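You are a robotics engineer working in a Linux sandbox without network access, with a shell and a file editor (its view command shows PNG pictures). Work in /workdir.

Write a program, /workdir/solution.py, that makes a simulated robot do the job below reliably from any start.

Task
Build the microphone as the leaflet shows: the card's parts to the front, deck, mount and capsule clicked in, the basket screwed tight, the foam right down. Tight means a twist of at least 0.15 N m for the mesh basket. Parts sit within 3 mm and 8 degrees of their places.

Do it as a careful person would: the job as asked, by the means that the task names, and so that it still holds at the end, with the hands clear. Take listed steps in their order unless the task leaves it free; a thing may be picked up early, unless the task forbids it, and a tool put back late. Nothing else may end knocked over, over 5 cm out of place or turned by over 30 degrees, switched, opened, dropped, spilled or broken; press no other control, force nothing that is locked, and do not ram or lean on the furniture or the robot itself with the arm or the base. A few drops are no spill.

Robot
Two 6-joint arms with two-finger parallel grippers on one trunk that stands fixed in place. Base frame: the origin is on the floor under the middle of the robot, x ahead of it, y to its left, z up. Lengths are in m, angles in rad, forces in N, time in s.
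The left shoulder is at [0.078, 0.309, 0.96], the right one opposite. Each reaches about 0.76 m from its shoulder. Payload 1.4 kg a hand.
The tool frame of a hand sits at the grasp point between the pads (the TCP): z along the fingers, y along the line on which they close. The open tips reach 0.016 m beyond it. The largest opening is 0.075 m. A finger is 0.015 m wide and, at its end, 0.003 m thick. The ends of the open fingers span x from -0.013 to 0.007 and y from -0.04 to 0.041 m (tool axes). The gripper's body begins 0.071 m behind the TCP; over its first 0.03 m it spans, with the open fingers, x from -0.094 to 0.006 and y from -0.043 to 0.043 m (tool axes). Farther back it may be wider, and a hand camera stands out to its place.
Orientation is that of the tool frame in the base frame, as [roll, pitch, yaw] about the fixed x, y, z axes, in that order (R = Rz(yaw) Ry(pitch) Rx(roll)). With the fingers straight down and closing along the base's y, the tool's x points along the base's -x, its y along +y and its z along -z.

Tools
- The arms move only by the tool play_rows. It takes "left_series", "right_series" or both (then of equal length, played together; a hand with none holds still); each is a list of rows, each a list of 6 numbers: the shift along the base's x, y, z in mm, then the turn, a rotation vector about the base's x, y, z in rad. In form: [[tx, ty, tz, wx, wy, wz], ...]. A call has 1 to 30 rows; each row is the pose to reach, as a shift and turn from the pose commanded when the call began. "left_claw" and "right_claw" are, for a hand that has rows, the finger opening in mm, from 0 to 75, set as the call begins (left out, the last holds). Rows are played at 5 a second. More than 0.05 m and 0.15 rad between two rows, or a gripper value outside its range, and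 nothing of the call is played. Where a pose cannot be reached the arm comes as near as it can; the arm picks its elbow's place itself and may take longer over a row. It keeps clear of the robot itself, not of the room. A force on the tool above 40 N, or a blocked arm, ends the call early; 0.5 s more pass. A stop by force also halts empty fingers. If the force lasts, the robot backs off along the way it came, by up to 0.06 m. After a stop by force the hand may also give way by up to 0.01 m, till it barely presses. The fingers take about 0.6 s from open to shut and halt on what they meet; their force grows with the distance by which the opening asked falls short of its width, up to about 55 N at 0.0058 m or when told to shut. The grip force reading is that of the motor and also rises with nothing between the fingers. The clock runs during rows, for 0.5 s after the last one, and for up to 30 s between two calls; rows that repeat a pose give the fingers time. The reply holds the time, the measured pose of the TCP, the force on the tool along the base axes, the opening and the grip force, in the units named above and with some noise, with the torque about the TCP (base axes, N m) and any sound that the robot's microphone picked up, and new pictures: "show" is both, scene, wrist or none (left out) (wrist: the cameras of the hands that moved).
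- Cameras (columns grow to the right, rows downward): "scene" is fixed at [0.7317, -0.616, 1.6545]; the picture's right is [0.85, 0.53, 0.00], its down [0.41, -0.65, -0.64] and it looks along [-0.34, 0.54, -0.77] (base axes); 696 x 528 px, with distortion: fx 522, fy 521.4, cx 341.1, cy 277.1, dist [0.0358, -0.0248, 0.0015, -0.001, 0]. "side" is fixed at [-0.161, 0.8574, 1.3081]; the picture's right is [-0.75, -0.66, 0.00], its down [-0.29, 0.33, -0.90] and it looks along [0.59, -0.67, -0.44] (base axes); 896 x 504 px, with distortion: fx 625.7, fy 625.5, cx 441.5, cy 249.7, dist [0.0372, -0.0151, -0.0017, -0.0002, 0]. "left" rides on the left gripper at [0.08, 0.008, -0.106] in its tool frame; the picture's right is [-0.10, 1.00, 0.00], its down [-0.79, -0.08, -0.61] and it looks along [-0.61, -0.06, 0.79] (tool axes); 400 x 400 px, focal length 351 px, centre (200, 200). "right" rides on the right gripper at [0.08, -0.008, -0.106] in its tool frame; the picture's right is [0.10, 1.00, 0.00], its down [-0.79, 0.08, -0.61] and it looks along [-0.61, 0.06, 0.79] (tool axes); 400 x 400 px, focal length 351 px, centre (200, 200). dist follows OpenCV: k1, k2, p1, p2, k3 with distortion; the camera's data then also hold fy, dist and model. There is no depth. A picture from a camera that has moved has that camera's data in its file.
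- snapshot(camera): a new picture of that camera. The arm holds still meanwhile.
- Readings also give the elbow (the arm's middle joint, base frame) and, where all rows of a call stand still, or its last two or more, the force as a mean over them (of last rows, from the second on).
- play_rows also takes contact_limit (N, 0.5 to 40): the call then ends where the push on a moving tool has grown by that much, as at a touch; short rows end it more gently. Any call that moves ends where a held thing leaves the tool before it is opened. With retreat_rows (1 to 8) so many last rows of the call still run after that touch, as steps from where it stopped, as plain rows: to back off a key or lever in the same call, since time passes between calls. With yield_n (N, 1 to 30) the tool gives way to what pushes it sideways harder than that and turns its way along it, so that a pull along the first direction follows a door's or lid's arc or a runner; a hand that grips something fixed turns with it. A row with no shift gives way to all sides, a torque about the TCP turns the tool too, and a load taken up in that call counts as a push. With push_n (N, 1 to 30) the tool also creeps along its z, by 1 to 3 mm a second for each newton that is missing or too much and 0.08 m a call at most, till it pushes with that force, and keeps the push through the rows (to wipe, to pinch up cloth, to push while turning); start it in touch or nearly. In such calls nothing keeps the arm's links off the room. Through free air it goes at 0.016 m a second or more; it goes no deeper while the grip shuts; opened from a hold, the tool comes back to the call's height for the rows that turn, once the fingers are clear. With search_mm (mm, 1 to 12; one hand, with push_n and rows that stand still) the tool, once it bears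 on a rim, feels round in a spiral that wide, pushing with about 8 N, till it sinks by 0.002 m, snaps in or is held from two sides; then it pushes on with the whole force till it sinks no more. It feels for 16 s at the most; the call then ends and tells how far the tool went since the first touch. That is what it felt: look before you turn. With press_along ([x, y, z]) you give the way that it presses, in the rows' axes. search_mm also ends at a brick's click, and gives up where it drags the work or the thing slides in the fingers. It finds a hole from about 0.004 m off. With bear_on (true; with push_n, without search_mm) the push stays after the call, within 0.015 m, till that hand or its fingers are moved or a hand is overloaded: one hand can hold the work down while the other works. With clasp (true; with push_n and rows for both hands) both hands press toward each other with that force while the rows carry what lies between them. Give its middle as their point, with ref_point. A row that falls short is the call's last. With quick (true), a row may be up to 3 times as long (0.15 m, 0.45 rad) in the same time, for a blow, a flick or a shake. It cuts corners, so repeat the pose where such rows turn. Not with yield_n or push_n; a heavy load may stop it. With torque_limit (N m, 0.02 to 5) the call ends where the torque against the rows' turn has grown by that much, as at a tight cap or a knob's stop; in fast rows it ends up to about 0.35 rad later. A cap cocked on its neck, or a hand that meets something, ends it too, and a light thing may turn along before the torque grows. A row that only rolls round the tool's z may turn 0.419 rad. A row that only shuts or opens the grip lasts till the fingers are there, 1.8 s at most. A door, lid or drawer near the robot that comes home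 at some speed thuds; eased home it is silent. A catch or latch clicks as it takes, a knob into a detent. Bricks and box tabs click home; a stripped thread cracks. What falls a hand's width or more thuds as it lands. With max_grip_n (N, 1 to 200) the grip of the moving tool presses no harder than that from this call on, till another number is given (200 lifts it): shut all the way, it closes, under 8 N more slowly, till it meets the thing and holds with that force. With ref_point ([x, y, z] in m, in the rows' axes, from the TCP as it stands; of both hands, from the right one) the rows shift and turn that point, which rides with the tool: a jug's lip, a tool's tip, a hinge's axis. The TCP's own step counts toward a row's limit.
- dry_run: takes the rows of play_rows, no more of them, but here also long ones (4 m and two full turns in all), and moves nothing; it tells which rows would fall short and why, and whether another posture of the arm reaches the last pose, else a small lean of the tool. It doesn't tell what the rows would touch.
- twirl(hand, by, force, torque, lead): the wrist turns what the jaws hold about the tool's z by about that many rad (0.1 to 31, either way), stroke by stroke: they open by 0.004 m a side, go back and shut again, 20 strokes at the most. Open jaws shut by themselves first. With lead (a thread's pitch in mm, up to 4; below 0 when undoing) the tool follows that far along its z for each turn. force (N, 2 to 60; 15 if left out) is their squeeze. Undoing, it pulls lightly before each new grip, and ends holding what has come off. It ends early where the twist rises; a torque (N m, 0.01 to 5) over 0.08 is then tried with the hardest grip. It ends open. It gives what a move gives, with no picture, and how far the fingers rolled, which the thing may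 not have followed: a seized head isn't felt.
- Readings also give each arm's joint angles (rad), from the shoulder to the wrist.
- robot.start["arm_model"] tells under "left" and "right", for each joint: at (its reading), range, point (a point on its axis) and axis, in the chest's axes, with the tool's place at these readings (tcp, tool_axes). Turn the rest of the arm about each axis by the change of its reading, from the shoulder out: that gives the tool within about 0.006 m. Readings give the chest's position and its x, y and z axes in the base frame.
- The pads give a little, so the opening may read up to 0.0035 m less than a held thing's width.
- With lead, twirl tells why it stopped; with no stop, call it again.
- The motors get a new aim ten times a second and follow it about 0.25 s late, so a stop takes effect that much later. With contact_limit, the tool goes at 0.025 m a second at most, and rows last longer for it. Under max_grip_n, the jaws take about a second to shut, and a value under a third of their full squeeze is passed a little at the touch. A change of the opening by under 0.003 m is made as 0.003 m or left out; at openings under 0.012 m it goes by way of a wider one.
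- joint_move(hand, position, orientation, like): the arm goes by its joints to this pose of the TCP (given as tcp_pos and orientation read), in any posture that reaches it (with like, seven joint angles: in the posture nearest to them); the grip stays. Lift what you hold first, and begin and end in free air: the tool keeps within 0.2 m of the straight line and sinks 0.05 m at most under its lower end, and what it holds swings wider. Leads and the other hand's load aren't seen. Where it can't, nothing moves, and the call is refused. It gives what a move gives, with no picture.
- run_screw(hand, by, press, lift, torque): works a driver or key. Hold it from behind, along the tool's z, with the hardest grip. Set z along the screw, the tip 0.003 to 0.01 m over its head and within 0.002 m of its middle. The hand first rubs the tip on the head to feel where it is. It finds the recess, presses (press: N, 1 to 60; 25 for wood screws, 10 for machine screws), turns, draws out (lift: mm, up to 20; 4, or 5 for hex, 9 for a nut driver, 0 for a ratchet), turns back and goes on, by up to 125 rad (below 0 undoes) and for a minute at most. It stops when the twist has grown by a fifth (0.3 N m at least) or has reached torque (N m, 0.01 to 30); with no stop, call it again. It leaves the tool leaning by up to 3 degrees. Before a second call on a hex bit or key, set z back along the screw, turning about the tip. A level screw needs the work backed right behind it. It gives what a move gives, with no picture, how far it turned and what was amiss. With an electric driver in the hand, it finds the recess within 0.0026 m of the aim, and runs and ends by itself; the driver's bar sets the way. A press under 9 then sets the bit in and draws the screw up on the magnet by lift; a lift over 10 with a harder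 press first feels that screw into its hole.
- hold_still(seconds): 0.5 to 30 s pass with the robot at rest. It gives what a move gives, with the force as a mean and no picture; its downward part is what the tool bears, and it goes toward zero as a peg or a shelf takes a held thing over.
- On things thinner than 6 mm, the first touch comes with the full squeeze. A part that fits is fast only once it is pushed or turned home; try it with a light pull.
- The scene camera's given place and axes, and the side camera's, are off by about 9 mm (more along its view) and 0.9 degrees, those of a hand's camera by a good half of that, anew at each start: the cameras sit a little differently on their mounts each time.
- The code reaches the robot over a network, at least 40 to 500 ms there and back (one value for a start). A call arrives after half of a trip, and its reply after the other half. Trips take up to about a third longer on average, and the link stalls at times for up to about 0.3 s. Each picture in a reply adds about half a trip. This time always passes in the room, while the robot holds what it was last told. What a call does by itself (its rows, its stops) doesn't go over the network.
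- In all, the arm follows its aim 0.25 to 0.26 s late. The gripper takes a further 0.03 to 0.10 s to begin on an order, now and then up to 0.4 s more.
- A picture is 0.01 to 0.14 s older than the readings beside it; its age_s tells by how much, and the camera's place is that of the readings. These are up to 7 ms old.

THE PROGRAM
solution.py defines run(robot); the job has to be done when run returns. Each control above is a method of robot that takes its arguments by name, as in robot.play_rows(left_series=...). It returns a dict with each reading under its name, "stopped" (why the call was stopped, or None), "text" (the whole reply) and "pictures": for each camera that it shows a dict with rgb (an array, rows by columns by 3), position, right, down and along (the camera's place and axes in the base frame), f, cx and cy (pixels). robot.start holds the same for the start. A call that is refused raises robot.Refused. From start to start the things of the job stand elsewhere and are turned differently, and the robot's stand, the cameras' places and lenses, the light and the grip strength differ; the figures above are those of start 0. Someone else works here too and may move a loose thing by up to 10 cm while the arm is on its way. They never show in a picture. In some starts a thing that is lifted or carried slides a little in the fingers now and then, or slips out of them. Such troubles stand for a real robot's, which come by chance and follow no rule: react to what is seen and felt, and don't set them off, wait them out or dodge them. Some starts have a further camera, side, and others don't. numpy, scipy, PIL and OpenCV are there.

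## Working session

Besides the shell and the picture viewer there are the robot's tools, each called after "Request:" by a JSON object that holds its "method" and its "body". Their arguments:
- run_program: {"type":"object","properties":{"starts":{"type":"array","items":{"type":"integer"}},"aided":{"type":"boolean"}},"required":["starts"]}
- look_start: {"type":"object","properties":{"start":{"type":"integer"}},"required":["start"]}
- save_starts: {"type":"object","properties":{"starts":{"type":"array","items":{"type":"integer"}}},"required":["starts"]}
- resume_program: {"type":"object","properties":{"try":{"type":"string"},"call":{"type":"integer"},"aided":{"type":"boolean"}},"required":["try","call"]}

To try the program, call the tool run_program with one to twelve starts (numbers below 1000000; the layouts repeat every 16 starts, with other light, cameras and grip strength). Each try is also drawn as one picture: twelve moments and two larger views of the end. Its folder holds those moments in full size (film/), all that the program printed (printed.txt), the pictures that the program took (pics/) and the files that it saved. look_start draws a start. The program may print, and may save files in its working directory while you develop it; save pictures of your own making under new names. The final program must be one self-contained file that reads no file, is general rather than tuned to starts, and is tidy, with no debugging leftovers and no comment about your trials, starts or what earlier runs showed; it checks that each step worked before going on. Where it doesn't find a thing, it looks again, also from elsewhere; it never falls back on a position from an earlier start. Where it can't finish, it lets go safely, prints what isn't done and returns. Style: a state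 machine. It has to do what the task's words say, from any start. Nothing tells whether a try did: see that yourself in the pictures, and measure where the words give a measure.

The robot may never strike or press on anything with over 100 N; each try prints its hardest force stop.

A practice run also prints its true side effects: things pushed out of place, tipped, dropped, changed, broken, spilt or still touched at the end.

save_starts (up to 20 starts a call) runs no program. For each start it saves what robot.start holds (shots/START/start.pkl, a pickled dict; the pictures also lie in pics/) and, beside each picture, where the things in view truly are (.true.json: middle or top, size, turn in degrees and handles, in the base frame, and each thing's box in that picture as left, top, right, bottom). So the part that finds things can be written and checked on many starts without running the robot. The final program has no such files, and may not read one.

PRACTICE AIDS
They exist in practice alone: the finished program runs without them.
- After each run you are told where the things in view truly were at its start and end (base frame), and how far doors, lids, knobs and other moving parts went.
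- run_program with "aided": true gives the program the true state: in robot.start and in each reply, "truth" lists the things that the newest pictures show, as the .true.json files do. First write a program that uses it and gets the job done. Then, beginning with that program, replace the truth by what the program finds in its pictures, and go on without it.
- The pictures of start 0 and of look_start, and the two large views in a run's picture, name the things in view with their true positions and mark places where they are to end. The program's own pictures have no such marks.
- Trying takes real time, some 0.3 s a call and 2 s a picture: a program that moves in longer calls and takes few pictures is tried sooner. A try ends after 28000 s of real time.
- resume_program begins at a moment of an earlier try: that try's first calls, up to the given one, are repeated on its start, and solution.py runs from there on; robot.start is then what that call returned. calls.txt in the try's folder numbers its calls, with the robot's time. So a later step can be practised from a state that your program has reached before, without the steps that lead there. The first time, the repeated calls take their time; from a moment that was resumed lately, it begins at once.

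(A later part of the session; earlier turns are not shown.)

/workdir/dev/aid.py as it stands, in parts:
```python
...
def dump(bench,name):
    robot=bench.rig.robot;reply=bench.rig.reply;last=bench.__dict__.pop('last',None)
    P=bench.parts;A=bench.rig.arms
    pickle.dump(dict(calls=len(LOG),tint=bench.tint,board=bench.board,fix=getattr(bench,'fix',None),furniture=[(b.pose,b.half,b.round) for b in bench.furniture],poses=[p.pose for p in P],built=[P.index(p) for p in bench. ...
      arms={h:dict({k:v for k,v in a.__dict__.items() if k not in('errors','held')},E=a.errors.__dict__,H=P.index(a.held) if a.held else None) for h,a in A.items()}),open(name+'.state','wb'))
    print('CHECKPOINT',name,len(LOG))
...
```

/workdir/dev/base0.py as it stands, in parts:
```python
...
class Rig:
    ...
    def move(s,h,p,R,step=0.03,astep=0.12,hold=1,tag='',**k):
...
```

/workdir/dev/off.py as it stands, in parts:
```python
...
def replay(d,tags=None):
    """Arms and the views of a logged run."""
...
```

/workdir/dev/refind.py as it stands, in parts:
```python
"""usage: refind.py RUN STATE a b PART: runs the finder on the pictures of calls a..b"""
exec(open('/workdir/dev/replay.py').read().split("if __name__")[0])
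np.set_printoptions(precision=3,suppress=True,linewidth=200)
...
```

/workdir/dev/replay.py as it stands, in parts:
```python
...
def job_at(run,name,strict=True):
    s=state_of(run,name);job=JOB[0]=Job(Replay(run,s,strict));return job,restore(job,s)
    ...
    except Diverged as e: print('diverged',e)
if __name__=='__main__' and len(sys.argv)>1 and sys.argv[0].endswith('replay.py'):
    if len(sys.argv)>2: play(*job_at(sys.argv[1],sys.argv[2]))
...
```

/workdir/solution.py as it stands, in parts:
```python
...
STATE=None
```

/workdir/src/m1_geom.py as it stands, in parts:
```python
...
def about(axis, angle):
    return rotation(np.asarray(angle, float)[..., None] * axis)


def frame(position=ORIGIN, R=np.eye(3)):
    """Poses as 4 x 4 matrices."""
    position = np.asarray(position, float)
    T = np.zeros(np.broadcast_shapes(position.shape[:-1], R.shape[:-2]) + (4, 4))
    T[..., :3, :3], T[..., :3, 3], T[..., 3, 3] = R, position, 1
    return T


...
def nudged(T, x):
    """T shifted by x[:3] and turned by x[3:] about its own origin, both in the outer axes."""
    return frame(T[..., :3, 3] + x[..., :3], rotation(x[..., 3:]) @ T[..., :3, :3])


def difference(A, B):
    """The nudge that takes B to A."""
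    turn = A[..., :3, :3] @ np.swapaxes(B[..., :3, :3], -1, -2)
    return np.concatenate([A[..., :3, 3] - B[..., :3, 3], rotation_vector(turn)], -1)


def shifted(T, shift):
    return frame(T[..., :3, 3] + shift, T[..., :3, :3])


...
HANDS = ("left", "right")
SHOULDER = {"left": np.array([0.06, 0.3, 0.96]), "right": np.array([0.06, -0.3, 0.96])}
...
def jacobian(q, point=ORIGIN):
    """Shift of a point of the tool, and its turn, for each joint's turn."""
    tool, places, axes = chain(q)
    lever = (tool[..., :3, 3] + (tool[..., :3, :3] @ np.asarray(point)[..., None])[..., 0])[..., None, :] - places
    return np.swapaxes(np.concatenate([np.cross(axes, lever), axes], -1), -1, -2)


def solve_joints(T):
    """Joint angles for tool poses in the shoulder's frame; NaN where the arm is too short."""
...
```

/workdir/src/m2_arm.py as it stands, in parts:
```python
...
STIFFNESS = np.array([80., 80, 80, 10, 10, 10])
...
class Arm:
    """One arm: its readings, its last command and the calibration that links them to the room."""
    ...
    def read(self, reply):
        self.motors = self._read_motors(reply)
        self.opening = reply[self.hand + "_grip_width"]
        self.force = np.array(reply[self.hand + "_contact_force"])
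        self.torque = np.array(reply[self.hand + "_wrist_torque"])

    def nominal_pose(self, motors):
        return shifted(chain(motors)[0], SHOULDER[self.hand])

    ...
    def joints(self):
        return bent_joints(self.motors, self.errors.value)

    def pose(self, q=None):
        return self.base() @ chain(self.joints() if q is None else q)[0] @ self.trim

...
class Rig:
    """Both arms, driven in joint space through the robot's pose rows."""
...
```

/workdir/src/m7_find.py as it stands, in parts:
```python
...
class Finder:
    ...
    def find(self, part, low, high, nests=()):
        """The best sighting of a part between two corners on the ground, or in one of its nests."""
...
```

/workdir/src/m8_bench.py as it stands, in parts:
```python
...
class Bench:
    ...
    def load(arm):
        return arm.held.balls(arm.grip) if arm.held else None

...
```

Request:
{"method": "run_program", "body": {"starts": [71,78,75,70,72,69], "aided": true}}

```text
start 71: the program ran to its end; ended at 1586 s after 708 calls; force stops 0; side effects: none; picture: runs/050_start71/film.png
truly, at the start (base frame, m): microphone foot middle [0.542, -0.051, 0.833], turned -177.0 degrees; circuit card middle [0.458, 0.024, 0.774], turned -53.0 degrees; body tube middle [0.419, -0.11, 0.809], turned -13.0 degrees; foam hood middle [0.493, -0.271, 0.801], turned -159.0 degrees; capsule deck middle [0.543, 0.186, 0.78], turned -88.0 degrees; capsule mount middle [0.468, 0.168, 0.774], turned 162.0 degrees; microphone capsule middle [0.473, -0.167, 0.794], turned -88.0 degrees; mesh basket middle [0.561, -0.149, 0.792], turned 162.0 degrees; microphone leaflet middle [0.536, 0.479, 0.893], turned -87.0 degrees; microphone kit board middle [0.513, -0.035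, 0.779], turned -88.0 degrees; cassette deck dub button middle [0.695, -0.125, 0.826], slid to -0.0 (shut 0.0, open 0.002); cassette deck stop button middle [0.695, -0.085, 0.826], slid to -0.0 (shut 0.0, open 0.002)
truly, at the end (base frame, m): microphone foot middle [0.492, -0.053, 0.833], turned 90.0 degrees; circuit card middle [0.497, -0.052, 0.856], turned 90.0 degrees; body tube middle [0.491, -0.053, 0.857], turned -18.0 degrees; foam hood middle [0.492, -0.052, 0.955], turned -169.0 degrees; capsule deck middle [0.492, -0.053, 0.902], turned -91.0 degrees; capsule mount middle [0.492, -0.053, 0.916], turned 90.0 degrees; microphone capsule middle [0.492, -0.053, 0.944], turned -90.0 degrees; mesh basket middle [0.492, -0.053, 0.942], turned -82.0 degrees; microphone leaflet middle [0.536, 0.479, 0.893], turned -87.0 degrees
truly, parts that move: cassette deck dub button slides from 0 (shut) to 2 (open) mm: -0 at the start, -0 to -0 on the way, -0 at the end; cassette deck stop button slides from 0 (shut) to 2 (open) mm: -0 at the start, -0 to -0 on the way, -0 at the end; cassette deck rewind button slides from 0 (shut) to 2 (open) mm: -0 at the start, -0 to -0 on the way, -0 at the end; cassette deck play button slides from 0 (shut) to 2 (open) mm: -0 at the start, -0 to -0 on the way, -0 at the end; cassette deck power switch turns from 0 (shut) to 50 (open) degrees: 0 at the start, 0 to 0 on the way, 0 at the end; cassette deck forward button slides from 0 (shut) to 2 (open) mm: -0 at the start, -0 to -0 on the way, -0 at the end; cable tester test button slides from 0 (shut) to 2 (open) mm: -0 at the start, -0 to -0 on the way, -0 at the end; cassette deck input knob turns from 0 (shut) to 270 (open) degrees: 162 at the start, 162 to 162 on the way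, 162 at the end
insert: a move ended early (stopped in row 4 (right hand): the held thing left the tool; the commanded pose is now the measured one)
The microphone is built.

start 78: the program ran to its end; ended at 1579 s after 688 calls; force stops 0; side effects: none; picture: runs/050_start78/film.png
truly, at the start (base frame, m): microphone foot middle [0.376, -0.085, 0.833], turned 110.0 degrees; circuit card middle [0.351, 0.038, 0.787], turned 129.0 degrees; body tube middle [0.454, 0.033, 0.809], turned -91.0 degrees; foam hood middle [0.339, -0.35, 0.801], turned 80.0 degrees; capsule deck middle [0.451, 0.118, 0.78], turned -91.0 degrees; capsule mount middle [0.366, 0.12, 0.783], turned -91.0 degrees; microphone capsule middle [0.359, -0.23, 0.794], turned -91.0 degrees; mesh basket middle [0.45, -0.212, 0.792], turned 111.0 degrees; microphone kit board middle [0.407, -0.101, 0.779], turned -91.0 degrees; cassette deck power switch middle [0.609, 0.11, 0.835], turned to 0.0 degrees (shut 0.0, open 50.0); cassette deck rewind button middle [0.595, 0.035, 0.826], slid to -0.0 (shut 0.0, open 0.002); cassette deck play button middle [0.595, -0.005, 0.826], slid to -0.0 (shut 0.0, open 0.002); cassette deck dub button middle [0.595, -0.125, 0.826], slid to -0.0 (shut 0.0, open 0.002); cassette deck stop button middle [0.595, -0.085, 0.826], slid to -0.0 (shut 0.0, open 0.002); cassette deck input knob middle [0.61, -0.195, 0.831], turned to 162.0 degrees (shut 0.0, open 270.0); cassette deck forward button middle [0.595, -0.045, 0.826], slid to -0.0 (shut 0.0, open 0.002)
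truly, at the end (base frame, m): microphone foot middle [0.371, -0.072, 0.833], turned 88.0 degrees; circuit card middle [0.377, -0.072, 0.856], turned 88.0 degrees; body tube middle [0.371, -0.072, 0.857], turned -125.0 degrees; foam hood middle [0.37, -0.072, 0.955], turned -180.0 degrees; capsule deck middle [0.371, -0.072, 0.902], turned -94.0 degrees; capsule mount middle [0.371, -0.072, 0.916], turned -94.0 degrees; microphone capsule middle [0.371, -0.072, 0.944], turned -96.0 degrees; mesh basket middle [0.371, -0.072, 0.942], turned 177.0 degrees; microphone leaflet middle [0.416, 0.537, 0.893], turned -95.0 degrees; disc writer write button middle [0.58, -0.337, 0.802], slid to -0.0 (shut 0.0, open 0.002); disc writer verify button middle [0.58, -0.453, 0.802], slid to -0.0 (shut 0.0, open 0.002); cable tester test button middle [0.592, 0.295, 0.807], slid to -0.0 (shut 0.0, open 0.002); microphone kit board middle [0.407, -0.101, 0.779], turned -91.0 degrees; red test lead first plug middle [0.57, 0.466, 0.766], turned 180.0 degrees; adapter drawer middle [0.482, 0.462, 0.638], slid to 0.0 (shut 0.0, open 0.336); cassette deck input knob middle [0.61, -0.195, 0.831], turned to 162.0 degrees (shut 0.0, open 270.0)
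truly, parts that move: cassette deck power switch turns from 0 (shut) to 50 (open) degrees: 0 at the start, 0 to 0 on the way, 0 at the end; cassette deck rewind button slides from 0 (shut) to 2 (open) mm: -0 at the start, -0 to -0 on the way, -0 at the end; cassette deck play button slides from 0 (shut) to 2 (open) mm: -0 at the start, -0 to -0 on the way, -0 at the end; cassette deck dub button slides from 0 (shut) to 2 (open) mm: -0 at the start, -0 to -0 on the way, -0 at the end; cassette deck stop button slides from 0 (shut) to 2 (open) mm: -0 at the start, -0 to -0 on the way, -0 at the end; cassette deck input knob turns from 0 (shut) to 270 (open) degrees: 162 at the start, 162 to 162 on the way, 162 at the end; cassette deck forward button slides from 0 (shut) to 2 (open) mm: -0 at the start, -0 to -0 on the way, -0 at the end; cable tester test button slides from 0 (shut) to 2 (open) mm: -0 at the start, -0 to -0 on the way, -0 at the end
tighten: the deck does not go back into its clip
tighten: the deck does not go back into its clip
The microphone is built.

start 75: the program ran to its end; ended at 1442 s after 627 calls; force stops 0; side effects: none; picture: runs/050_start75/film.png
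truly, at the start (base frame, m): microphone foot middle [0.502, 0.03, 0.833], turned 75.0 degrees; circuit card middle [0.399, 0.077, 0.774], turned 40.0 degrees; body tube middle [0.556, 0.185, 0.809], turned -117.0 degrees; foam hood middle [0.485, -0.305, 0.792], turned -172.0 degrees; capsule deck middle [0.482, 0.263, 0.78], turned 173.0 degrees; capsule mount middle [0.415, 0.265, 0.783], turned -90.0 degrees; microphone capsule middle [0.415, -0.085, 0.794], turned -90.0 degrees; mesh basket middle [0.505, -0.09, 0.804], turned -90.0 degrees; microphone kit board middle [0.46, 0.045, 0.779], turned -90.0 degrees; cassette deck rewind button middle [0.645, 0.135, 0.826], slid to -0.0 (shut 0.0, open 0.002); disc writer verify button middle [0.63, -0.353, 0.802], slid to -0.0 (shut 0.0, open 0.002); cassette deck play button middle [0.645, 0.095, 0.826], slid to -0.0 (shut 0.0, open 0.002); drum sampler erase button middle [0.635, -0.525, 0.807], slid to -0.0 (shut 0.0, open 0.002); cassette deck power switch middle [0.659, 0.21, 0.835], turned to 0.0 degrees (shut 0.0, open 50.0); cassette deck forward button middle [0.645, 0.055, 0.826], slid to -0.0 (shut 0.0, open 0.002); cassette deck stop button middle [0.645, 0.015, 0.826], slid to -0.0 (shut 0.0, open 0.002)
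truly, at the end (base frame, m): microphone foot middle [0.451, -0.014, 0.833], turned 88.0 degrees; circuit card middle [0.457, -0.015, 0.856], turned 88.0 degrees; body tube middle [0.451, -0.014, 0.857], turned -158.0 degrees; foam hood middle [0.45, -0.014, 0.955], turned -160.0 degrees; capsule deck middle [0.45, -0.014, 0.902], turned 86.0 degrees; capsule mount middle [0.45, -0.014, 0.916], turned -95.0 degrees; microphone capsule middle [0.45, -0.014, 0.944], turned -95.0 degrees; mesh basket middle [0.45, -0.014, 0.942], turned -99.0 degrees; microphone leaflet middle [0.446, 0.608, 0.893], turned -90.0 degrees; cable tester test button middle [0.642, 0.395, 0.807], slid to -0.0 (shut 0.0, open 0.002); disc writer verify button middle [0.63, -0.353, 0.802], slid to -0.0 (shut 0.0, open 0.002)
truly, parts that move: cassette deck rewind button slides from 0 (shut) to 2 (open) mm: -0 at the start, -0 to -0 on the way, -0 at the end; disc writer verify button slides from 0 (shut) to 2 (open) mm: -0 at the start, -0 to -0 on the way, -0 at the end; cassette deck play button slides from 0 (shut) to 2 (open) mm: -0 at the start, -0 to -0 on the way, -0 at the end; drum sampler erase button slides from 0 (shut) to 2 (open) mm: -0 at the start, -0 to -0 on the way, -0 at the end; cassette deck power switch turns from 0 (shut) to 50 (open) degrees: 0 at the start, 0 to 0 on the way, 0 at the end; cassette deck forward button slides from 0 (shut) to 2 (open) mm: -0 at the start, -0 to -0 on the way, -0 at the end; cassette deck stop button slides from 0 (shut) to 2 (open) mm: -0 at the start, -0 to -0 on the way, -0 at the end; cassette deck dub button slides from 0 (shut) to 2 (open) mm: -0 at the start, -0 to -0 on the way, -0 at the end
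The microphone is built.

start 70: the program ran to its end; ended at 1439 s after 619 calls; force stops 0; side effects: none; picture: runs/050_start70/film.png
truly, at the start (base frame, m): microphone foot middle [0.423, 0.021, 0.833], turned -115.0 degrees; circuit card middle [0.401, 0.168, 0.802], turned -89.0 degrees; body tube middle [0.505, 0.145, 0.809], turned -155.0 degrees; foam hood middle [0.433, -0.189, 0.801], turned -144.0 degrees; capsule deck middle [0.491, 0.259, 0.78], turned -89.0 degrees; capsule mount middle [0.406, 0.258, 0.783], turned -89.0 degrees; microphone capsule middle [0.419, -0.125, 0.774], turned 134.0 degrees; mesh basket middle [0.5, -0.096, 0.804], turned -89.0 degrees; microphone leaflet middle [0.454, 0.592, 0.893], turned -88.0 degrees; disc writer verify button middle [0.63, -0.353, 0.802], slid to -0.0 (shut 0.0, open 0.002); drum sampler erase button middle [0.635, -0.525, 0.807], slid to -0.0 (shut 0.0, open 0.002); drum sampler play button middle [0.665, -0.525, 0.807], slid to -0.0 (shut 0.0, open 0.002); microphone drawer middle [0.532, -0.512, 0.638], slid to 0.0 (shut 0.0, open 0.336); disc writer write button middle [0.63, -0.237, 0.802], slid to -0.0 (shut 0.0, open 0.002); sampler hat pad middle [0.65, -0.606, 0.808], slid to -0.0 (shut 0.0, open 0.002)
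truly, at the end (base frame, m): microphone foot middle [0.418, 0.009, 0.833], turned -90.0 degrees; circuit card middle [0.412, 0.009, 0.856], turned -90.0 degrees; body tube middle [0.418, 0.009, 0.857], turned 176.0 degrees; foam hood middle [0.418, 0.009, 0.955], turned -79.0 degrees; capsule deck middle [0.419, 0.009, 0.902], turned -92.0 degrees; capsule mount middle [0.419, 0.009, 0.916], turned -90.0 degrees; microphone capsule middle [0.419, 0.009, 0.944], turned 90.0 degrees; mesh basket middle [0.419, 0.009, 0.942], turned -62.0 degrees; microphone leaflet middle [0.454, 0.592, 0.893], turned -88.0 degrees; disc writer verify button middle [0.63, -0.353, 0.802], slid to -0.0 (shut 0.0, open 0.002); cable tester test button middle [0.642, 0.395, 0.807], slid to -0.0 (shut 0.0, open 0.002)
truly, parts that move: disc writer verify button slides from 0 (shut) to 2 (open) mm: -0 at the start, -0 to -0 on the way, -0 at the end; drum sampler erase button slides from 0 (shut) to 2 (open) mm: -0 at the start, -0 to -0 on the way, -0 at the end; drum sampler play button slides from 0 (shut) to 2 (open) mm: -0 at the start, -0 to -0 on the way, -0 at the end; microphone drawer slides from 0 (shut) to 336 (open) mm: 0 at the start, 0 to 0 on the way, 0 at the end; disc writer write button slides from 0 (shut) to 2 (open) mm: -0 at the start, -0 to -0 on the way, -0 at the end; sampler hat pad slides from 0 (shut) to 2 (open) mm: -0 at the start, -0 to -0 on the way, -0 at the end; cassette deck play button slides from 0 (shut) to 2 (open) mm: -0 at the start, -0 to -0 on the way, -0 at the end; cassette deck rewind button slides from 0 (shut) to 2 (open) mm: -0 at the start, -0 to -0 on the way, -0 at the end
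take: a move ended early (stopped in row 8 (right hand): the held thing left the tool; the commanded pose is now the measured one)
The microphone is built.

start 72: the program ran to its end; ended at 1829 s after 707 calls; force stops 0; side effects: none; picture: runs/050_start72/film.png
truly, at the start (base frame, m): microphone foot middle [0.408, -0.144, 0.833], turned -72.0 degrees; circuit card middle [0.402, 0.017, 0.774], turned -76.0 degrees; body tube middle [0.573, -0.081, 0.807], turned -89.0 degrees; foam hood middle [0.536, -0.515, 0.792], turned 112.0 degrees; capsule deck middle [0.5, 0.065, 0.78], turned -90.0 degrees; capsule mount middle [0.415, 0.065, 0.783], turned -90.0 degrees; microphone capsule middle [0.398, -0.31, 0.774], turned -120.0 degrees; mesh basket middle [0.505, -0.29, 0.804], turned -90.0 degrees; microphone kit board middle [0.46, -0.155, 0.779], turned -90.0 degrees; cassette deck dub button middle [0.645, -0.225, 0.826], slid to -0.0 (shut 0.0, open 0.002); cassette deck stop button middle [0.645, -0.185, 0.826], slid to -0.0 (shut 0.0, open 0.002); cassette deck input knob middle [0.66, -0.295, 0.831], turned to 162.0 degrees (shut 0.0, open 270.0); cassette deck forward button middle [0.645, -0.145, 0.826], slid to -0.0 (shut 0.0, open 0.002); cassette deck play button middle [0.645, -0.105, 0.826], slid to -0.0 (shut 0.0, open 0.002); disc writer write button middle [0.63, -0.437, 0.802], slid to -0.0 (shut 0.0, open 0.002); cassette deck rewind button middle [0.645, -0.065, 0.826], slid to -0.0 (shut 0.0, open 0.002)
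truly, at the end (base frame, m): microphone foot middle [0.408, -0.145, 0.833], turned 89.0 degrees; circuit card middle [0.414, -0.145, 0.856], turned 89.0 degrees; body tube middle [0.408, -0.145, 0.857], turned -34.0 degrees; foam hood middle [0.408, -0.145, 0.955], turned 178.0 degrees; capsule deck middle [0.408, -0.145, 0.902], turned -94.0 degrees; capsule mount middle [0.408, -0.145, 0.916], turned -92.0 degrees; microphone capsule middle [0.408, -0.145, 0.944], turned 87.0 degrees; mesh basket middle [0.408, -0.145, 0.942], turned -61.0 degrees; microphone leaflet middle [0.486, 0.381, 0.893], turned -89.0 degrees; microphone kit board middle [0.46, -0.155, 0.779], turned -90.0 degrees; disc writer write button middle [0.63, -0.437, 0.802], slid to -0.0 (shut 0.0, open 0.002); red test lead first plug middle [0.62, 0.366, 0.766], turned 180.0 degrees
truly, parts that move: cassette deck dub button slides from 0 (shut) to 2 (open) mm: -0 at the start, -0 to -0 on the way, -0 at the end; cassette deck stop button slides from 0 (shut) to 2 (open) mm: -0 at the start, -0 to -0 on the way, -0 at the end; cassette deck input knob turns from 0 (shut) to 270 (open) degrees: 162 at the start, 162 to 162 on the way, 162 at the end; cassette deck forward button slides from 0 (shut) to 2 (open) mm: -0 at the start, -0 to -0 on the way, -0 at the end; cassette deck play button slides from 0 (shut) to 2 (open) mm: -0 at the start, -0 to -0 on the way, -0 at the end; disc writer write button slides from 0 (shut) to 2 (open) mm: -0 at the start, -0 to -0 on the way, -0 at the end; cassette deck rewind button slides from 0 (shut) to 2 (open) mm: -0 at the start, -0 to -0 on the way, -0 at the end; cassette deck power switch turns from 0 (shut) to 50 (open) degrees: 0 at the start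, 0 to 0 on the way, -0 at the end
take: a move ended early (stopped in row 7 (right hand): the held thing left the tool; the commanded pose is now the measured one)
take: the fingers do not get round the deck
take: the fingers do not get round the deck
The microphone is built.

start 69: the program ran to its end; ended at 1637 s after 650 calls; force stops 0; side effects: none; picture: runs/050_start69/film.png
truly, at the start (base frame, m): microphone foot middle [0.504, 0.035, 0.833], turned -56.0 degrees; circuit card middle [0.466, 0.207, 0.774], turned 179.0 degrees; body tube middle [0.538, 0.408, 0.785], turned -17.0 degrees; foam hood middle [0.541, -0.267, 0.792], turned 170.0 degrees; capsule deck middle [0.525, 0.276, 0.78], turned -90.0 degrees; capsule mount middle [0.44, 0.277, 0.783], turned -90.0 degrees; microphone capsule middle [0.467, -0.102, 0.774], turned 22.0 degrees; mesh basket middle [0.515, -0.068, 0.792], turned 68.0 degrees; microphone kit board middle [0.484, 0.057, 0.779], turned -90.0 degrees; cassette deck power switch middle [0.659, 0.21, 0.835], turned to 0.0 degrees (shut 0.0, open 50.0); cassette deck rewind button middle [0.645, 0.135, 0.826], slid to -0.0 (shut 0.0, open 0.002); cassette deck play button middle [0.645, 0.095, 0.826], slid to -0.0 (shut 0.0, open 0.002); disc writer verify button middle [0.63, -0.353, 0.802], slid to -0.0 (shut 0.0, open 0.002); cassette deck forward button middle [0.645, 0.055, 0.826], slid to -0.0 (shut 0.0, open 0.002); drum sampler erase button middle [0.635, -0.525, 0.807], slid to -0.0 (shut 0.0, open 0.002); cable tester test button middle [0.642, 0.395, 0.807], slid to -0.0 (shut 0.0, open 0.002)
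truly, at the end (base frame, m): microphone foot middle [0.445, 0.041, 0.833], turned 88.0 degrees; circuit card middle [0.451, 0.041, 0.856], turned 88.0 degrees; body tube middle [0.445, 0.041, 0.857], turned -161.0 degrees; foam hood middle [0.446, 0.041, 0.955], turned -113.0 degrees; capsule deck middle [0.445, 0.041, 0.902], turned -93.0 degrees; capsule mount middle [0.445, 0.041, 0.916], turned -93.0 degrees; microphone capsule middle [0.445, 0.041, 0.944], turned 86.0 degrees; mesh basket middle [0.445, 0.041, 0.942], turned 136.0 degrees; microphone leaflet middle [0.485, 0.649, 0.893], turned -87.0 degrees; disc writer verify button middle [0.63, -0.353, 0.802], slid to -0.0 (shut 0.0, open 0.002)
truly, parts that move: cassette deck power switch turns from 0 (shut) to 50 (open) degrees: 0 at the start, 0 to 0 on the way, 0 at the end; cassette deck rewind button slides from 0 (shut) to 2 (open) mm: -0 at the start, -0 to -0 on the way, -0 at the end; cassette deck play button slides from 0 (shut) to 2 (open) mm: -0 at the start, -0 to -0 on the way, -0 at the end; disc writer verify button slides from 0 (shut) to 2 (open) mm: -0 at the start, -0 to -0 on the way, -0 at the end; cassette deck forward button slides from 0 (shut) to 2 (open) mm: -0 at the start, -0 to -0 on the way, -0 at the end; drum sampler erase button slides from 0 (shut) to 2 (open) mm: -0 at the start, -0 to -0 on the way, -0 at the end; cable tester test button slides from 0 (shut) to 2 (open) mm: -0 at the start, -0 to -0 on the way, -0 at the end; cassette deck stop button slides from 0 (shut) to 2 (open) mm: -0 at the start, -0 to -0 on the way, -0 at the end
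set_down: the foot is not where it was expected
insert: the other hand finds no place to look from
take: the foam is not where it was expected
The microphone is built.
```

```bash
cd /workdir; cp solution.py /tmp/sol050.py; python3 dev/sum.py 050 | grep -E "^0|TROUBLE|pop|MOVED" | sed 's/stopped in row//; s/the commanded pos.*\]//' | cut -c1-700
```

```text
050_start69 649 
  31 foot: l40w37>mat [59 TROUBLE the foot is not where it was expected] find(foot agr0.92 err[ 7.3 -1.3  0.5]) r30w37>mat 
  132 tube: l50w46* [146 MOVED body tube [ 2. 0. -1.]] [152 MOVED body tube [-2. 1. 0.]] =xy[0. 1.] z48 yaw111 tilt180 
  341 basket: l60w45* [358 TROUBLE the other hand finds no place to look from] l57w44* =xy[0. 0.] z141 yaw48 tilt0 s s s s s s s s s TIGHT(19.4: 18 26 18 18 35 deck-1) =xy[0. 0.] z138 yaw48 tilt0 
  591 foam: r40w58 [594 MOVED foam hood [-81. -44. 0.]] [596 TROUBLE the foam is not where it was expected] find(foam agr0.76 err[ 8.1 -0.9  0.3]) r40w58 [620 STOP  1 (right hand): the held thing left the tool; the comma] =xy[1. 0.] z154 yaw159 tilt0
050_start70 618 
  291 basket: r30w45 [303 MOVED mesh basket [ 1. -2. 0.]] =xy[0. 0.] z141 yaw29 tilt0 s s s s s s s s s <551 pop> <554 snap> s TIGHT(19.9: 21 21 16 26 42 deck-2) =xy[1. 0.] z138 yaw28 tilt0 
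  575 foam: r30w58 [588 STOP  8 (right hand): the held thing left the tool; the comma] [589 TROUBLE a move ended early (stopped in row 8 (right hand): the held thing left] r28w54 =xy[0. 0.] z154 yaw11 tilt0
050_start71 707 
  33 foot: r50w37>mat [52 MOVED mesh basket [-1. -2. 0.]] r20w37>mat 
  651 foam: r30w58 [695 STOP  4 (right hand): the held thing left the tool; the comma] [696 STOP stopped (right hand): the held thing left the tool;  z154 yaw101 tilt0
050_start72 706 
  31 foot: r0w37>mat [41 STOP  7 (right hand): the held thing left the tool; the comma] [42 TROUBLE a move ended early (stopped in row 7 (right hand): the held thing left] find(foot agr0.90 err[-5.6 -7.7  0.6]) r20w37>mat r10w37>mat 
  192 deck: r30w46 [205 TROUBLE the fingers do not get round the deck] find(deck agr0.94 err[-2.1 -9.1 -0.6]) r20w46 [235 TROUBLE the fingers do not get round the deck] find(deck agr0.84 err[-2.2 -9.1 -0.3]) r30w46 p24 <281 snap> p28 =xy[0. 0.] z122 yaw179 tilt0 
  410 basket: r20w45 =xy[0. 0.] z141 yaw-147 tilt0 s s s s s s s s <596 pop> <599 snap> s <618 pop> <621 snap> s <632 pop> <635 snap> s <645 pop> s <657 snap> p24 TIGHT(19.3: 19.3 True 30 30 39 deck-3) =xy[0. 0.] z138 yaw-150 tilt0 
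050_start75 626 
  298 basket: r30w45 =xy[0. 0.] z141 yaw176 tilt0 s s s s s s s s s s <540 pop> <543 snap> s <559 pop> <562 snap> s TIGHT(19.0: stroke 19.0 True 28 36 deck-2) =xy[-1. 0.] z138 yaw173 tilt0 
050_start78 687 
  315 basket: r60w45* =xy[-6. 1.] z140 yaw77 tilt6 <389 pop> <392 snap> s s s s s s s s <524 pop> <527 snap> s <542 pop> <545 snap> s <553 pop> [553 MOVED capsule mount [-2. 0. 0.]] [553 MOVED microphone capsule [-2. 0. 0.]] [556 MOVED capsule mount [2. 0. 0.]] [556 MOVED microphone capsule [2. 0. 0.]] s p24 p28 p32 [569 TROUBLE the deck does not go back into its clip] =xy[-1. 1.] z138 yaw91 tilt0 <587 snap> p24 <597 pop> s p24 p28 p32 [613 TROUBLE the deck does not go back into its clip] =xy[0. 1.] z138 yaw90 tilt0 <631 snap> p24 TIGHT(18.8: 18.8 True 25 26 43 deck-2) =xy[0. 0.] z138 yaw89 tilt0 
```

```bash
cd /workdir && sed -n '/SET_DOWN foot/,/LOCATE/p' runs/050_start69/trace.txt | head -5 | cut -c1-170; sed -n '/^192 CHOOSE deck/,/INSERT deck/p' runs/050_start72/trace.txt | cut -c1-150 | grep -v "RECOVER\|LOCATE\|CHOOSE"; cat > dev/track.py <<'EOF'
"""usage: track.py RUN STATE: joint moves wanted and got in that state (replayed)"""
exec(open('/workdir/dev/replay.py').read().split("if __name__")[0])
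np.set_printoptions(precision=0,suppress=True,linewidth=200)
job,st=job_at(sys.argv[1],sys.argv[2],False)
_f=Rig.follow
def f(self,arm,path,*a,**k):
    q0=arm.joints();lag=arm.lag.copy();_f(self,arm,path,*a,**k)
    print(BASE[0]+len(LOG),'want',(path[-1]-q0)*1e3,'got',(arm.joints()-q0)*1e3,'err',difference(arm.pose(),arm.pose(path[-1]))[:3]*1e3,'lag',lag[0]*1e3,lag[1]*1e3,'F',arm.force)
Rig.follow=f
try: getattr(job,st.value)()
except BaseException as e: print(repr(e))
print('q',job.move.arm.joints()*100)
EOF
OMP_NUM_THREADS=1 python3 dev/track.py 050_start72 0192_take;  OMP_NUM_THREADS=1 python3 dev/track.py 050_start72 $(ls runs/050_start72 | grep '^c022.*take' | cut -c2-10)
```

```text
48 SET_DOWN foot t160
59   ex  foot 84/80/423 d[ -2.6 -12.5  -0.   -0.1  -0.2   1.1] 
59 TROUBLE the foot is not where it was expected
59 RECOVER foot t187
61 LOCATE foot t191
192   move right cost3.5 w46 lean30 through=True goal=None
192 TAKE deck t561
196   ex  deck 81/90/324 d[ 0.  -0.3  0.3  0.   0.   0. ] 
205 TROUBLE the fingers do not get round the deck
220   find deck agr0.94 odds1.40 n4876 at[497.9  55.9 779.4] up[ 0. -0. 10.] err[-2.1 -9.1 -0.6]
220   move right cost3.7 w46 lean20 through=True goal=None
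220 TAKE deck t641
223   ex  deck 86/92/301 d[-0.1  0.1  0.1  0.  -0.1  0.2] 
235 TROUBLE the fingers do not get round the deck
251   find deck agr0.84 odds1.37 n8237 at[497.8  55.9 779.7] up[-0.  0. 10.] err[-2.2 -9.1 -0.3]
251   move right cost3.7 w46 lean30 through=True goal=None
251 TAKE deck t726
254   ex  deck 83/94/309 d[-0.1 -0.1 -0.   0.1 -0.  -0. ] 
261   taken w44.9/45.6 dev[ 0.1 -0.   0.7]
262 INSERT deck t752
195 want [   -3.  1113. -1365.   373.  -741. -1290.] got [   -2.  1107. -1378.   386.  -743. -1289.] err [0. 1. 6.] lag [12. 21. 18. 31. 21. 24.] [12. 34. 21. 39. 20. 17.] F [-5. -3.  0.]
198 want [ 10.  56.  41. -97.   7.  16.] got [   9.   48.   50. -106.    6.   20.] err [ 1. -0.  2.] lag [11. 24. 18. 24. 21. 24.] [12. 34. 14. 39. 19. 18.] F [-10.  -6.  -1.]
199 want [  0.   8.   0.   0.  -8. -14.] got [  0.   5. -12.   2. -10. -13.] err [2. 2. 5.] lag [12. 30. 12. 24. 21. 21.] [12. 34. 14. 33. 19. 18.] F [-3. -3. -0.]
200 want [  0.   0.  19. -11.   4.  10.] got [ 0.  1.  5. -3.  6. 13.] err [2. 1. 3.] lag [12. 32. 12. 24. 21. 21.] [12. 34. 14. 33. 18. 18.] F [4. 2. 0.]
201 want [ 0.  0.  8.  0.  0. -5.] got [-2. -0. 17. -1. -0. -5.] err [-1. -2. -2.] lag [12. 32. 19. 24. 20. 19.] [12. 34. 14. 38. 18. 18.] F [-3. -2. -1.]
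202 want [ 2.  0. -8.  0.  0. -6.] got [  3.  -0. -28.  -0.  -1.  -7.] err [4. 3. 6.] lag [12. 32. 13. 24. 20. 19.] [12. 34. 14. 38. 18. 19.] F [2. 1. 0.]
203 want [ 0.  0. 21.  0.  0. -5.] got [ 0. -1.  2. -1.  1. -2.] err [4. 3. 6.] lag [12. 32. 13. 24. 20. 19.] [12. 34.  7. 38. 18. 18.] F [-1. -0.  0.]
205 want [-17. -60. -39. 107.  -6. -18.] got [-16. -38. -34. 113.  -3. -19.] err [ -4.  -3. -13.] lag [12. 32. 20. 24. 20. 19.] [12. 34.  7. 38. 18. 20.] F [5. 4. 0.]
Trouble('the fingers do not get round the deck')
q [ 59. 106.  83.  97. -44. -91.]
222 want [ 153.  232. -156.   66.   11. -423.] got [ 156.  240. -167.   74.   15. -420.] err [-1.  1. -2.] lag [11. 27. 19. 21. 21. 20.] [13. 41. 13. 29. 16. 19.] F [2. 2. 0.]
225 want [ -4.  57.   7. -71.  -6. -10.] got [ -5.  45.   7. -77.  -4. -16.] err [3. 1. 7.] lag [ 9. 20. 19. 15. 18. 20.] [13. 41.  6. 29. 16. 22.] F [-6. -4.  0.]
226 want [ 0. 16.  0.  0. -5.  0.] got [-0. 23.  0. -2. -2. -1.] err [ 0. -1. -3.] lag [ 9. 27. 19. 15. 18. 20.] [12. 41.  6. 25. 17. 18.] F [-5. -4. -2.]
227 want [  0.   0. -14.  15.   0.  15.] got [  0.   1. -37.  22.   1.  13.] err [3. 2. 6.] lag [ 9. 23. 19. 15. 18. 20.] [12. 41.  6. 25. 20. 18.] F [4. 3. 2.]
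228 want [ 0.  0. 21. -7.  0.  0.] got [ -0.  -4.  24. -11.  -0.   0.] err [1. 0. 1.] lag [ 9. 23. 19. 10. 18. 22.] [12. 41. -1. 25. 20. 18.] F [-9. -6. -1.]
229 want [0. 0. 4. 0. 0. 5.] got [-1. -0. -1. -0. -0.  8.] err [1. 1. 2.] lag [ 9. 23. 17. 10. 18. 22.] [12. 41. -1. 22. 20. 18.] F [-8. -7. -1.]
230 want [  0.   0.   5.   0.  -7. -14.] got [  1.   1.  -4.   0.  -5. -10.] err [1. 1. 2.] lag [ 9. 23. 20. 10. 18. 20.] [12. 41. -1. 22. 20. 18.] F [-8. -7. -1.]
231 want [ 0.  0.  7.  0.  0. -4.] got [-1.  1. 16.  1. -1. -4.] err [-2. -2. -3.] lag [ 9. 23. 27. 10. 18. 20.] [12. 41. -1. 22. 21. 21.] F [-8. -6. -1.]
232 want [  0.   0. -10.   0.   0.   4.] got [  1.   3. -20.   4.   1.   2.] err [0. 1. 1.] lag [ 9. 23. 21. 10. 18. 20.] [12. 41. -1. 22. 21. 21.] F [4. 3. 0.]
233 want [ 0.  0.  3.  0.  0. -6.] got [  0.  -0. -17.   5.   0. -10.] err [3. 2. 6.] lag [ 9. 23. 21. 10. 18. 21.] [12. 41. -5. 22. 21. 21.] F [1. 1. 1.]
235 want [  2. -59. -42. 100.   0.   1.] got [  0. -52. -68. 103.  -1.  -0.] err [4. 3. 4.] lag [ 9. 23. 28. 10. 18. 21.] [12. 41. -5. 22. 21. 18.] F [-1. -2. -0.]
Trouble('the fingers do not get round the deck')
q [ 69. 113.  60. 106.   5.  18.]
```

```bash
cd /workdir && cat > dev/bias.py <<'EOF'
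"""usage: bias.py RUN: command minus motors, as I reckon it and as the force reading has it, between syncs"""
exec(open('/workdir/dev/replay.py').read().split("if __name__")[0])
np.set_printoptions(precision=1,suppress=True,linewidth=200)
def history(run):
    d=pickle.load(open(f'/workdir/runs/{run}/log.pkl','rb'));A={h:Arm(h,d['start']) for h in HANDS};P={h:A[h].nominal_pose(A[h].motors) for h in HANDS};seg={h:0 for h in HANDS};out=[]
    for i,l in enumerate(d['log']):
        a=l['args'];r=l['reply']
        for h in HANDS:
            arm=A[h];q0=arm.motors;arm.read(r)
            if l['name']=='joint_move' and a['hand']==h:
                o=a['orientation'];P[h]=frame(a['position'],about(Z,o[2])@about(Y,o[1])@about(X,o[0]));seg[h]=i+1
            elif h+'_series' in a:
                rows=nudged(P[h],np.array(a[h+'_series'])/[1e3,1e3,1e3,1,1,1]);P[h]=rows[-1];Q=solve_joints(shifted(rows,-SHOULDER[h]))
                out.append(dict(call=i+1,hand=h,seg=seg[h],q0=q0,q=arm.motors,Q=Q,e=-jacobian(arm.motors).T@np.r_[arm.force,arm.torque]/STIFFNESS,stopped=r['stopped']))
    return out
if sys.argv[0].endswith('bias.py'):
  for run in sys.argv[1:]:
    H=history(run)
    for h in HANDS:
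        for s in sorted({o['seg'] for o in H if o['hand']==h}):
            O=[o for o in H if o['hand']==h and o['seg']==s and not o['stopped']]
            for part in np.array_split(np.arange(len(O)),1+len(O)//100):
                if len(part)>3:
                    D=np.array([O[k]['e']-(O[k]['Q'][-1]-O[k]['q']) for k in part])*1e3;print(run,h,s,O[part[0]]['call'],len(part),np.median(D,0),np.median(np.abs(D-np.median(D,0)),0))
EOF
OMP_NUM_THREADS=1 python3 dev/bias.py 050_start72 049_start67
```

```text
050_start72 left 1 4 64 [  3.2  -2.5  -8.2 -50.6  -1.9   4.9] [ 3.3  4.1  4.8 39.6  9.9  6.4]
050_start72 right 2 3 23 [ 0.3  2.1  2.4 14.6  0.3 -0.6] [ 1.8  5.3  4.7 40.5  9.1  4.6]
050_start72 right 42 44 88 [ -1.2  -0.3  -0.6 -10.1   4.   -2.3] [ 2.4  3.2  4.8 21.6  8.9  3.9]
050_start72 right 42 138 88 [ 0.8  0.2 -2.2 -2.1 -1.1 -0.6] [ 2.4  7.8  6.8 41.8  5.7  5.2]
050_start72 right 42 235 88 [ -0.1  -2.9  -6.6 -27.5  -1.7   1.3] [ 2.2  5.9  7.  36.   7.   5.3]
050_start72 right 42 333 88 [ -0.2  -1.8  -3.3 -11.6  -1.2   1.7] [ 2.3  4.1  4.2 26.4  6.9  3.3]
050_start72 right 42 424 88 [ -1.1  -3.4  -5.5 -17.8   1.4  -2.9] [ 2.1  3.7  4.4 25.9  6.4  2.7]
050_start72 right 42 513 87 [ -0.1  -1.7  -3.9 -15.    3.2  -3.4] [ 2.   5.3  4.6 27.   5.8  3.1]
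050_start72 right 42 600 87 [ -1.3  -4.3  -5.4 -40.8   1.3  -4.1] [ 2.1  4.9  5.2 29.4  6.9  6.2]
050_start72 right 688 689 17 [ 1.1  3.1  1.5 17.2 -0.3  0. ] [ 1.   3.1  5.3 26.6  9.2  3.1]
049_start67 left 1 4 74 [ 0.4 -0.1  2.7 11.   1.2 -0.5] [ 2.3  6.1  5.3 32.7  6.9  4.5]
049_start67 left 1 144 74 [-1.8  3.  10.9 55.9  3.9 -0.8] [ 2.3  3.9  6.2 29.1  5.8  3.7]
049_start67 left 1 293 73 [-3.9  0.4  2.2  5.4 -0.9  1.1] [ 4.4  4.9  3.4 10.9  9.6  6. ]
049_start67 right 2 3 35 [ 0.1  2.8 -1.   5.7 -1.9  1.2] [ 1.7  5.7  4.1 36.8  5.1  3. ]
049_start67 right 99 101 92 [-0.4  1.3  2.1  4.4  0.4  0.4] [ 2.3  6.   5.4 40.4  6.9  3.7]
049_start67 right 99 214 92 [-0.8 -1.2 -0.7 -2.4  2.2 -0.7] [ 1.9  4.6  3.  25.   6.7  3.7]
049_start67 right 99 418 92 [ 0.5 -1.8 -1.6 -8.4 -1.9 -0.1] [ 2.2  5.5  5.2 26.2  7.1  3.8]
049_start67 right 99 512 92 [ -0.3  -4.4  -2.3 -16.8   1.5  -1.4] [ 2.   9.   7.5 49.2  5.2  5.5]
049_start67 right 99 604 92 [ -0.   -7.4  -4.6 -34.8   0.1  -6.1] [ 1.9  7.3  4.9 40.1  6.7  6.1]
049_start67 right 697 698 37 [ 0.1 -2.9 -1.4 -0.8 -0.2 -1.6] [ 1.9  5.1  5.2 45.7  6.3  3.4]
```

```bash
cd /workdir && cat > /tmp/a.py <<'EOF'
exec(open('/workdir/dev/bias.py').read())
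np.set_printoptions(precision=0,suppress=True,linewidth=200)
for o in history('050_start72'):
    if 226<=o['call']<=233 or 199<=o['call']<=203:
        print(o['call'],'q3 %.2f'%o['q0'][2],*[f"j{j+1} {(o['Q'][:,j]-o['q0'][j])*1e3} -> {(o['q'][j]-o['q0'][j])*1e3:.0f} |" for j in (1,2,3)])
import collections
R=collections.defaultdict(list)
for run in [os.path.basename(r) for r in sorted(glob.glob('/workdir/runs/049*')+glob.glob('/workdir/runs/050*'))]:
    for o in history(run):
        if len(o['Q'])==4 and not o['stopped']: R[run,o['hand']].append(o)
pickle.dump(dict(R),open('/workdir/cache/steps.pkl','wb'))
EOF
OMP_NUM_THREADS=1 python3 /tmp/a.py
```

```text
199 q3 0.86 j2 [37. 37. 37.  8.] -> 5 | j3 [0. 0. 0. 0.] -> -12 | j4 [0. 0. 0. 0.] -> 2 |
200 q3 0.85 j2 [0. 0. 0. 0.] -> 1 | j3 [31. 31. 31. 19.] -> 5 | j4 [-43. -43. -43. -10.] -> -3 |
201 q3 0.86 j2 [0. 0. 0. 0.] -> -0 | j3 [27. 27. 27.  8.] -> 17 | j4 [0. 0. 0. 0.] -> -0 |
202 q3 0.87 j2 [-0. -0. -0. -0.] -> -0 | j3 [-22. -22. -22.  -8.] -> -28 | j4 [0. 0. 0. 0.] -> -1 |
203 q3 0.85 j2 [0. 0. 0. 0.] -> -1 | j3 [34. 34. 34. 21.] -> 2 | j4 [1. 1. 1. 1.] -> -1 |
226 q3 0.69 j2 [44. 44. 44. 17.] -> 23 | j3 [0. 0. 0. 0.] -> 0 | j4 [1. 1. 1. 1.] -> -2 |
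227 q3 0.69 j2 [0. 0. 0. 0.] -> 1 | j3 [-20. -20. -20. -14.] -> -37 | j4 [30. 30. 30. 15.] -> 22 |
228 q3 0.65 j2 [0. 0. 0. 0.] -> -4 | j3 [40. 40. 40. 21.] -> 24 | j4 [-32. -32. -32.  -7.] -> -11 |
229 q3 0.67 j2 [0. 0. 0. 0.] -> -0 | j3 [21. 21. 21.  4.] -> -1 | j4 [0. 0. 0. 0.] -> -0 |
230 q3 0.67 j2 [0. 0. 0. 0.] -> 1 | j3 [26. 26. 26.  5.] -> -4 | j4 [0. 0. 0. 0.] -> 0 |
231 q3 0.67 j2 [0. 0. 0. 0.] -> 1 | j3 [34. 34. 34.  7.] -> 16 | j4 [0. 0. 0. 0.] -> 1 |
232 q3 0.68 j2 [-0. -0. -0. -0.] -> 3 | j3 [ -9.  -9.  -9. -10.] -> -20 | j4 [0. 0. 0. 0.] -> 4 |
233 q3 0.66 j2 [0. 0. 0. 0.] -> -0 | j3 [24. 24. 24.  3.] -> -17 | j4 [0. 0. 0. 0.] -> 5 |
```

```bash
cd /workdir && cat > /tmp/a.py <<'EOF'
import pickle,numpy as np
np.set_printoptions(precision=2,suppress=True,linewidth=200)
R=pickle.load(open('/workdir/cache/steps.pkl','rb'))
for j in range(6):
    rows=[];still=[];err=[]
    for key,O in R.items():
        cl=[];last=None
        for o in O:
            if last is None or o['call']-last['call']>4 or np.abs(o['q0']-last['q']).max()>.15: cl.append([])
            cl[-1].append(o);last=o
        own=[]
        for c in cl:
            p=[];m=[]
            for o in c:
                lead,rest,got=(np.array([o['Q'][0,j],o['Q'][-1,j],o['q'][j]])-o['q0'][j])*1e3
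                if abs(o['Q'][0,j]-o['Q'][2,j])>1e-4: continue
                if abs(lead-rest)<.3 and abs(rest)<1.6: still.append(got)
                elif abs(rest)>1.5:
                    err.append((got-rest)*np.sign(rest))
                    if abs(got)>2: (p if rest>0 else m).append((lead-got)*np.sign(rest))
            if p and m: own.append((np.mean(p),np.mean(m),c[0]['q0'][2]))
        if len(own)>2: own=np.array(own);rows+=list(np.c_[own[:,:2]-own[:,:2].mean(0),own])
    A=np.array(rows);still=np.array(still);err=np.array(err)
    print(f'j{j+1} n{len(A)} mean',A[:,2:4].mean(0),'std within run',A[:,:2].std(0),'corr %.2f'%np.corrcoef(A[:,0],A[:,1])[0,1],'min',A[:,2:4].min(0),'| still rms %.1f p99 %.1f | err rms %.1f p99 %.1f'%(np.sqrt((still**2).mean()),np.percentile(abs(still),99),np.sqrt((err**2).mean()),np.percentile(abs(err),99)))
    if j in(1,2):
        for lo,hi in((.4,.8),(.8,1.1),(1.1,1.5),(1.5,3)):
            s=(A[:,4]>lo)&(A[:,4]<=hi);print('     q3',lo,hi,s.sum(),A[s,2:4].mean(0),A[s,2:4].std(0))
EOF
python3 /tmp/a.py
```

```text
j1 n10 mean [12.27 10.7 ] std within run [1.6  1.91] corr -0.03 min [9.27 7.9 ] | still rms 0.9 p99 2.3 | err rms 1.7 p99 5.4
j2 n67 mean [22.01 34.97] std within run [2.9  3.76] corr -0.08 min [13.35 18.39] | still rms 0.6 p99 2.2 | err rms 4.8 p99 15.1
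     q3 0.4 0.8 2 [27.3  35.98] [2.88 4.36]
     q3 0.8 1.1 14 [22.92 36.44] [4.15 4.9 ]
     q3 1.1 1.5 22 [22.53 37.62] [3.9 4.7]
     q3 1.5 3 29 [20.81 32.17] [4.15 5.5 ]
j3 n46 mean [10.63 20.82] std within run [5.94 9.97] corr -0.53 min [-10.45 -13.64] | still rms 1.7 p99 7.3 | err rms 7.7 p99 22.3
     q3 0.4 0.8 10 [ 1.31 31.35] [10.43 21.13]
     q3 0.8 1.1 21 [13.18 17.  ] [8.92 8.9 ]
     q3 1.1 1.5 10 [12.99 17.72] [4.93 4.79]
     q3 1.5 3 5 [13.8 22. ] [5.24 3.31]
j4 n25 mean [20.72 24.45] std within run [6.1  4.63] corr -0.02 min [ 0.4  15.89] | still rms 1.1 p99 4.3 | err rms 4.9 p99 10.7
j5 n8 mean [19.19 23.02] std within run [6.49 6.55] corr -0.96 min [ 9.18 10.15] | still rms 0.6 p99 1.8 | err rms 3.4 p99 8.6
j6 n179 mean [17.1  16.62] std within run [2.18 1.87] corr -0.23 min [6.73 7.14] | still rms 0.6 p99 1.7 | err rms 3.1 p99 8.2
```

```bash
cd /workdir && cat > /tmp/a.py <<'EOF'
import pickle,numpy as np,collections
np.set_printoptions(precision=0,suppress=True,linewidth=200)
R=pickle.load(open('/workdir/cache/steps.pkl','rb'));j=2
for key,O in R.items():
    S=collections.defaultdict(list)
    for o in O:
        lead,rest,got=(np.array([o['Q'][0,j],o['Q'][-1,j],o['q'][j]])-o['q0'][j])*1e3
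        if abs(o['Q'][0,j]-o['Q'][2,j])<1e-4 and abs(rest)>1.5 and abs(got)>2 and o['q0'][2]<1.0:
            S[o['seg'],o['call']//25].append(((lead-got)-17*np.sign(rest)+3,o['q0'][2]))
    if S: print(key[0][:3],key[0][9:],key[1][0],' '.join(f'[s{s} c{c*25} q{np.mean(v,0)[1]:.2f}: {np.mean(v,0)[0]:.0f} n{len(v)}]' for (s,c),v in S.items() if len(v)>1))
EOF
python3 /tmp/a.py; python3 - <<'EOF'
import pickle
d=pickle.load(open('/workdir/runs/050_start72/log.pkl','rb'))
for i in (1,40,41,42):
    l=d['log'][i];r=l['reply'];print(l['name'],l['args'] if l['name']=='joint_move' else '',r['right_tcp_pos'],r['right_joint angles'],r['text'][r['text'].find('chest axes')+60:][:300])
EOF
```

```text
049 65 l [s1 c150 q0.98: -0 n4] [s1 c200 q0.72: 1 n15] [s1 c225 q0.72: -0 n4] [s1 c400 q0.78: -9 n4] [s1 c425 q0.76: -20 n5] [s1 c450 q0.76: -29 n4] [s1 c475 q0.73: -9 n2] [s1 c500 q0.76: -23 n2] [s1 c525 q0.77: -20 n3] [s1 c550 q0.76: -29 n4] [s1 c575 q0.76: -49 n3] [s1 c625 q0.77: -17 n2]
049 65 r [s2 c300 q0.89: -7 n2]
049 66 r [s2 c25 q0.92: -4 n2]
049 67 r 
049 68 l [s1 c75 q0.84: -6 n3]
049 71 r [s2 c25 q0.89: -1 n2] [s54 c75 q0.79: 2 n5]
049 74 l [s1 c150 q0.95: -3 n5]
050 69 l [s1 c125 q0.99: 7 n2]
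050 70 l [s1 c425 q0.99: -7 n3]
050 71 l [s1 c200 q0.74: 5 n13] [s1 c225 q0.75: -3 n3]
050 71 r [s2 c450 q0.92: -9 n2] [s2 c600 q0.89: -15 n3] [s2 c650 q0.74: -15 n6] [s2 c675 q0.72: -26 n10]
050 72 r [s42 c200 q0.86: 11 n3] [s42 c225 q0.67: 19 n6] [s42 c275 q0.92: 18 n2] [s42 c300 q0.93: 11 n5]
050 75 r [s2 c525 q0.92: 7 n2] [s2 c550 q0.93: 9 n2]
050 78 r 
050 78 l [s1 c125 q0.97: 8 n3]
joint_move {'hand': 'right', 'position': [0.3090558043724264, -0.24914516781717289, 0.9953113718352549], 'orientation': [3.131313297792478, 0.01704403240448425, -3.133419685413763], 'like': [0.168, 0.08, 0.0, 1.679, 1.365, 1.564, 0.161]} [0.3091, -0.2491, 0.9953] [0.168, 0.08, 0.0, 1.679, 1.365, 1.564, 0.161] 0]]
play_rows  [0.3977, -0.1432, 0.9517] [0.41, 0.496, 0.0, 1.307, 1.265, 1.552, 0.138] 0]]
stopped in row 7 (right hand): the held thing left the tool; the commanded pose is now the measured one
joint_move {'hand': 'right', 'position': [0.39771055717477016, -0.1432018981453827, 0.9516992614554898], 'orientation': [3.113347803106923, 0.07147968818321772, -2.869285051133982], 'like': [0.41, 0.496, 0.0, 1.307, 1.265, 1.552, 0.138]} [0.3978, -0.1434, 0.9516] [0.41, 0.496, 0.0, 1.307, 1.264, 1.552, 0.138] 0]]
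play_rows  [0.3978, -0.1434, 0.9516] [0.41, 0.496, 0.0, 1.307, 1.264, 1.552, 0.138] 0]]
```

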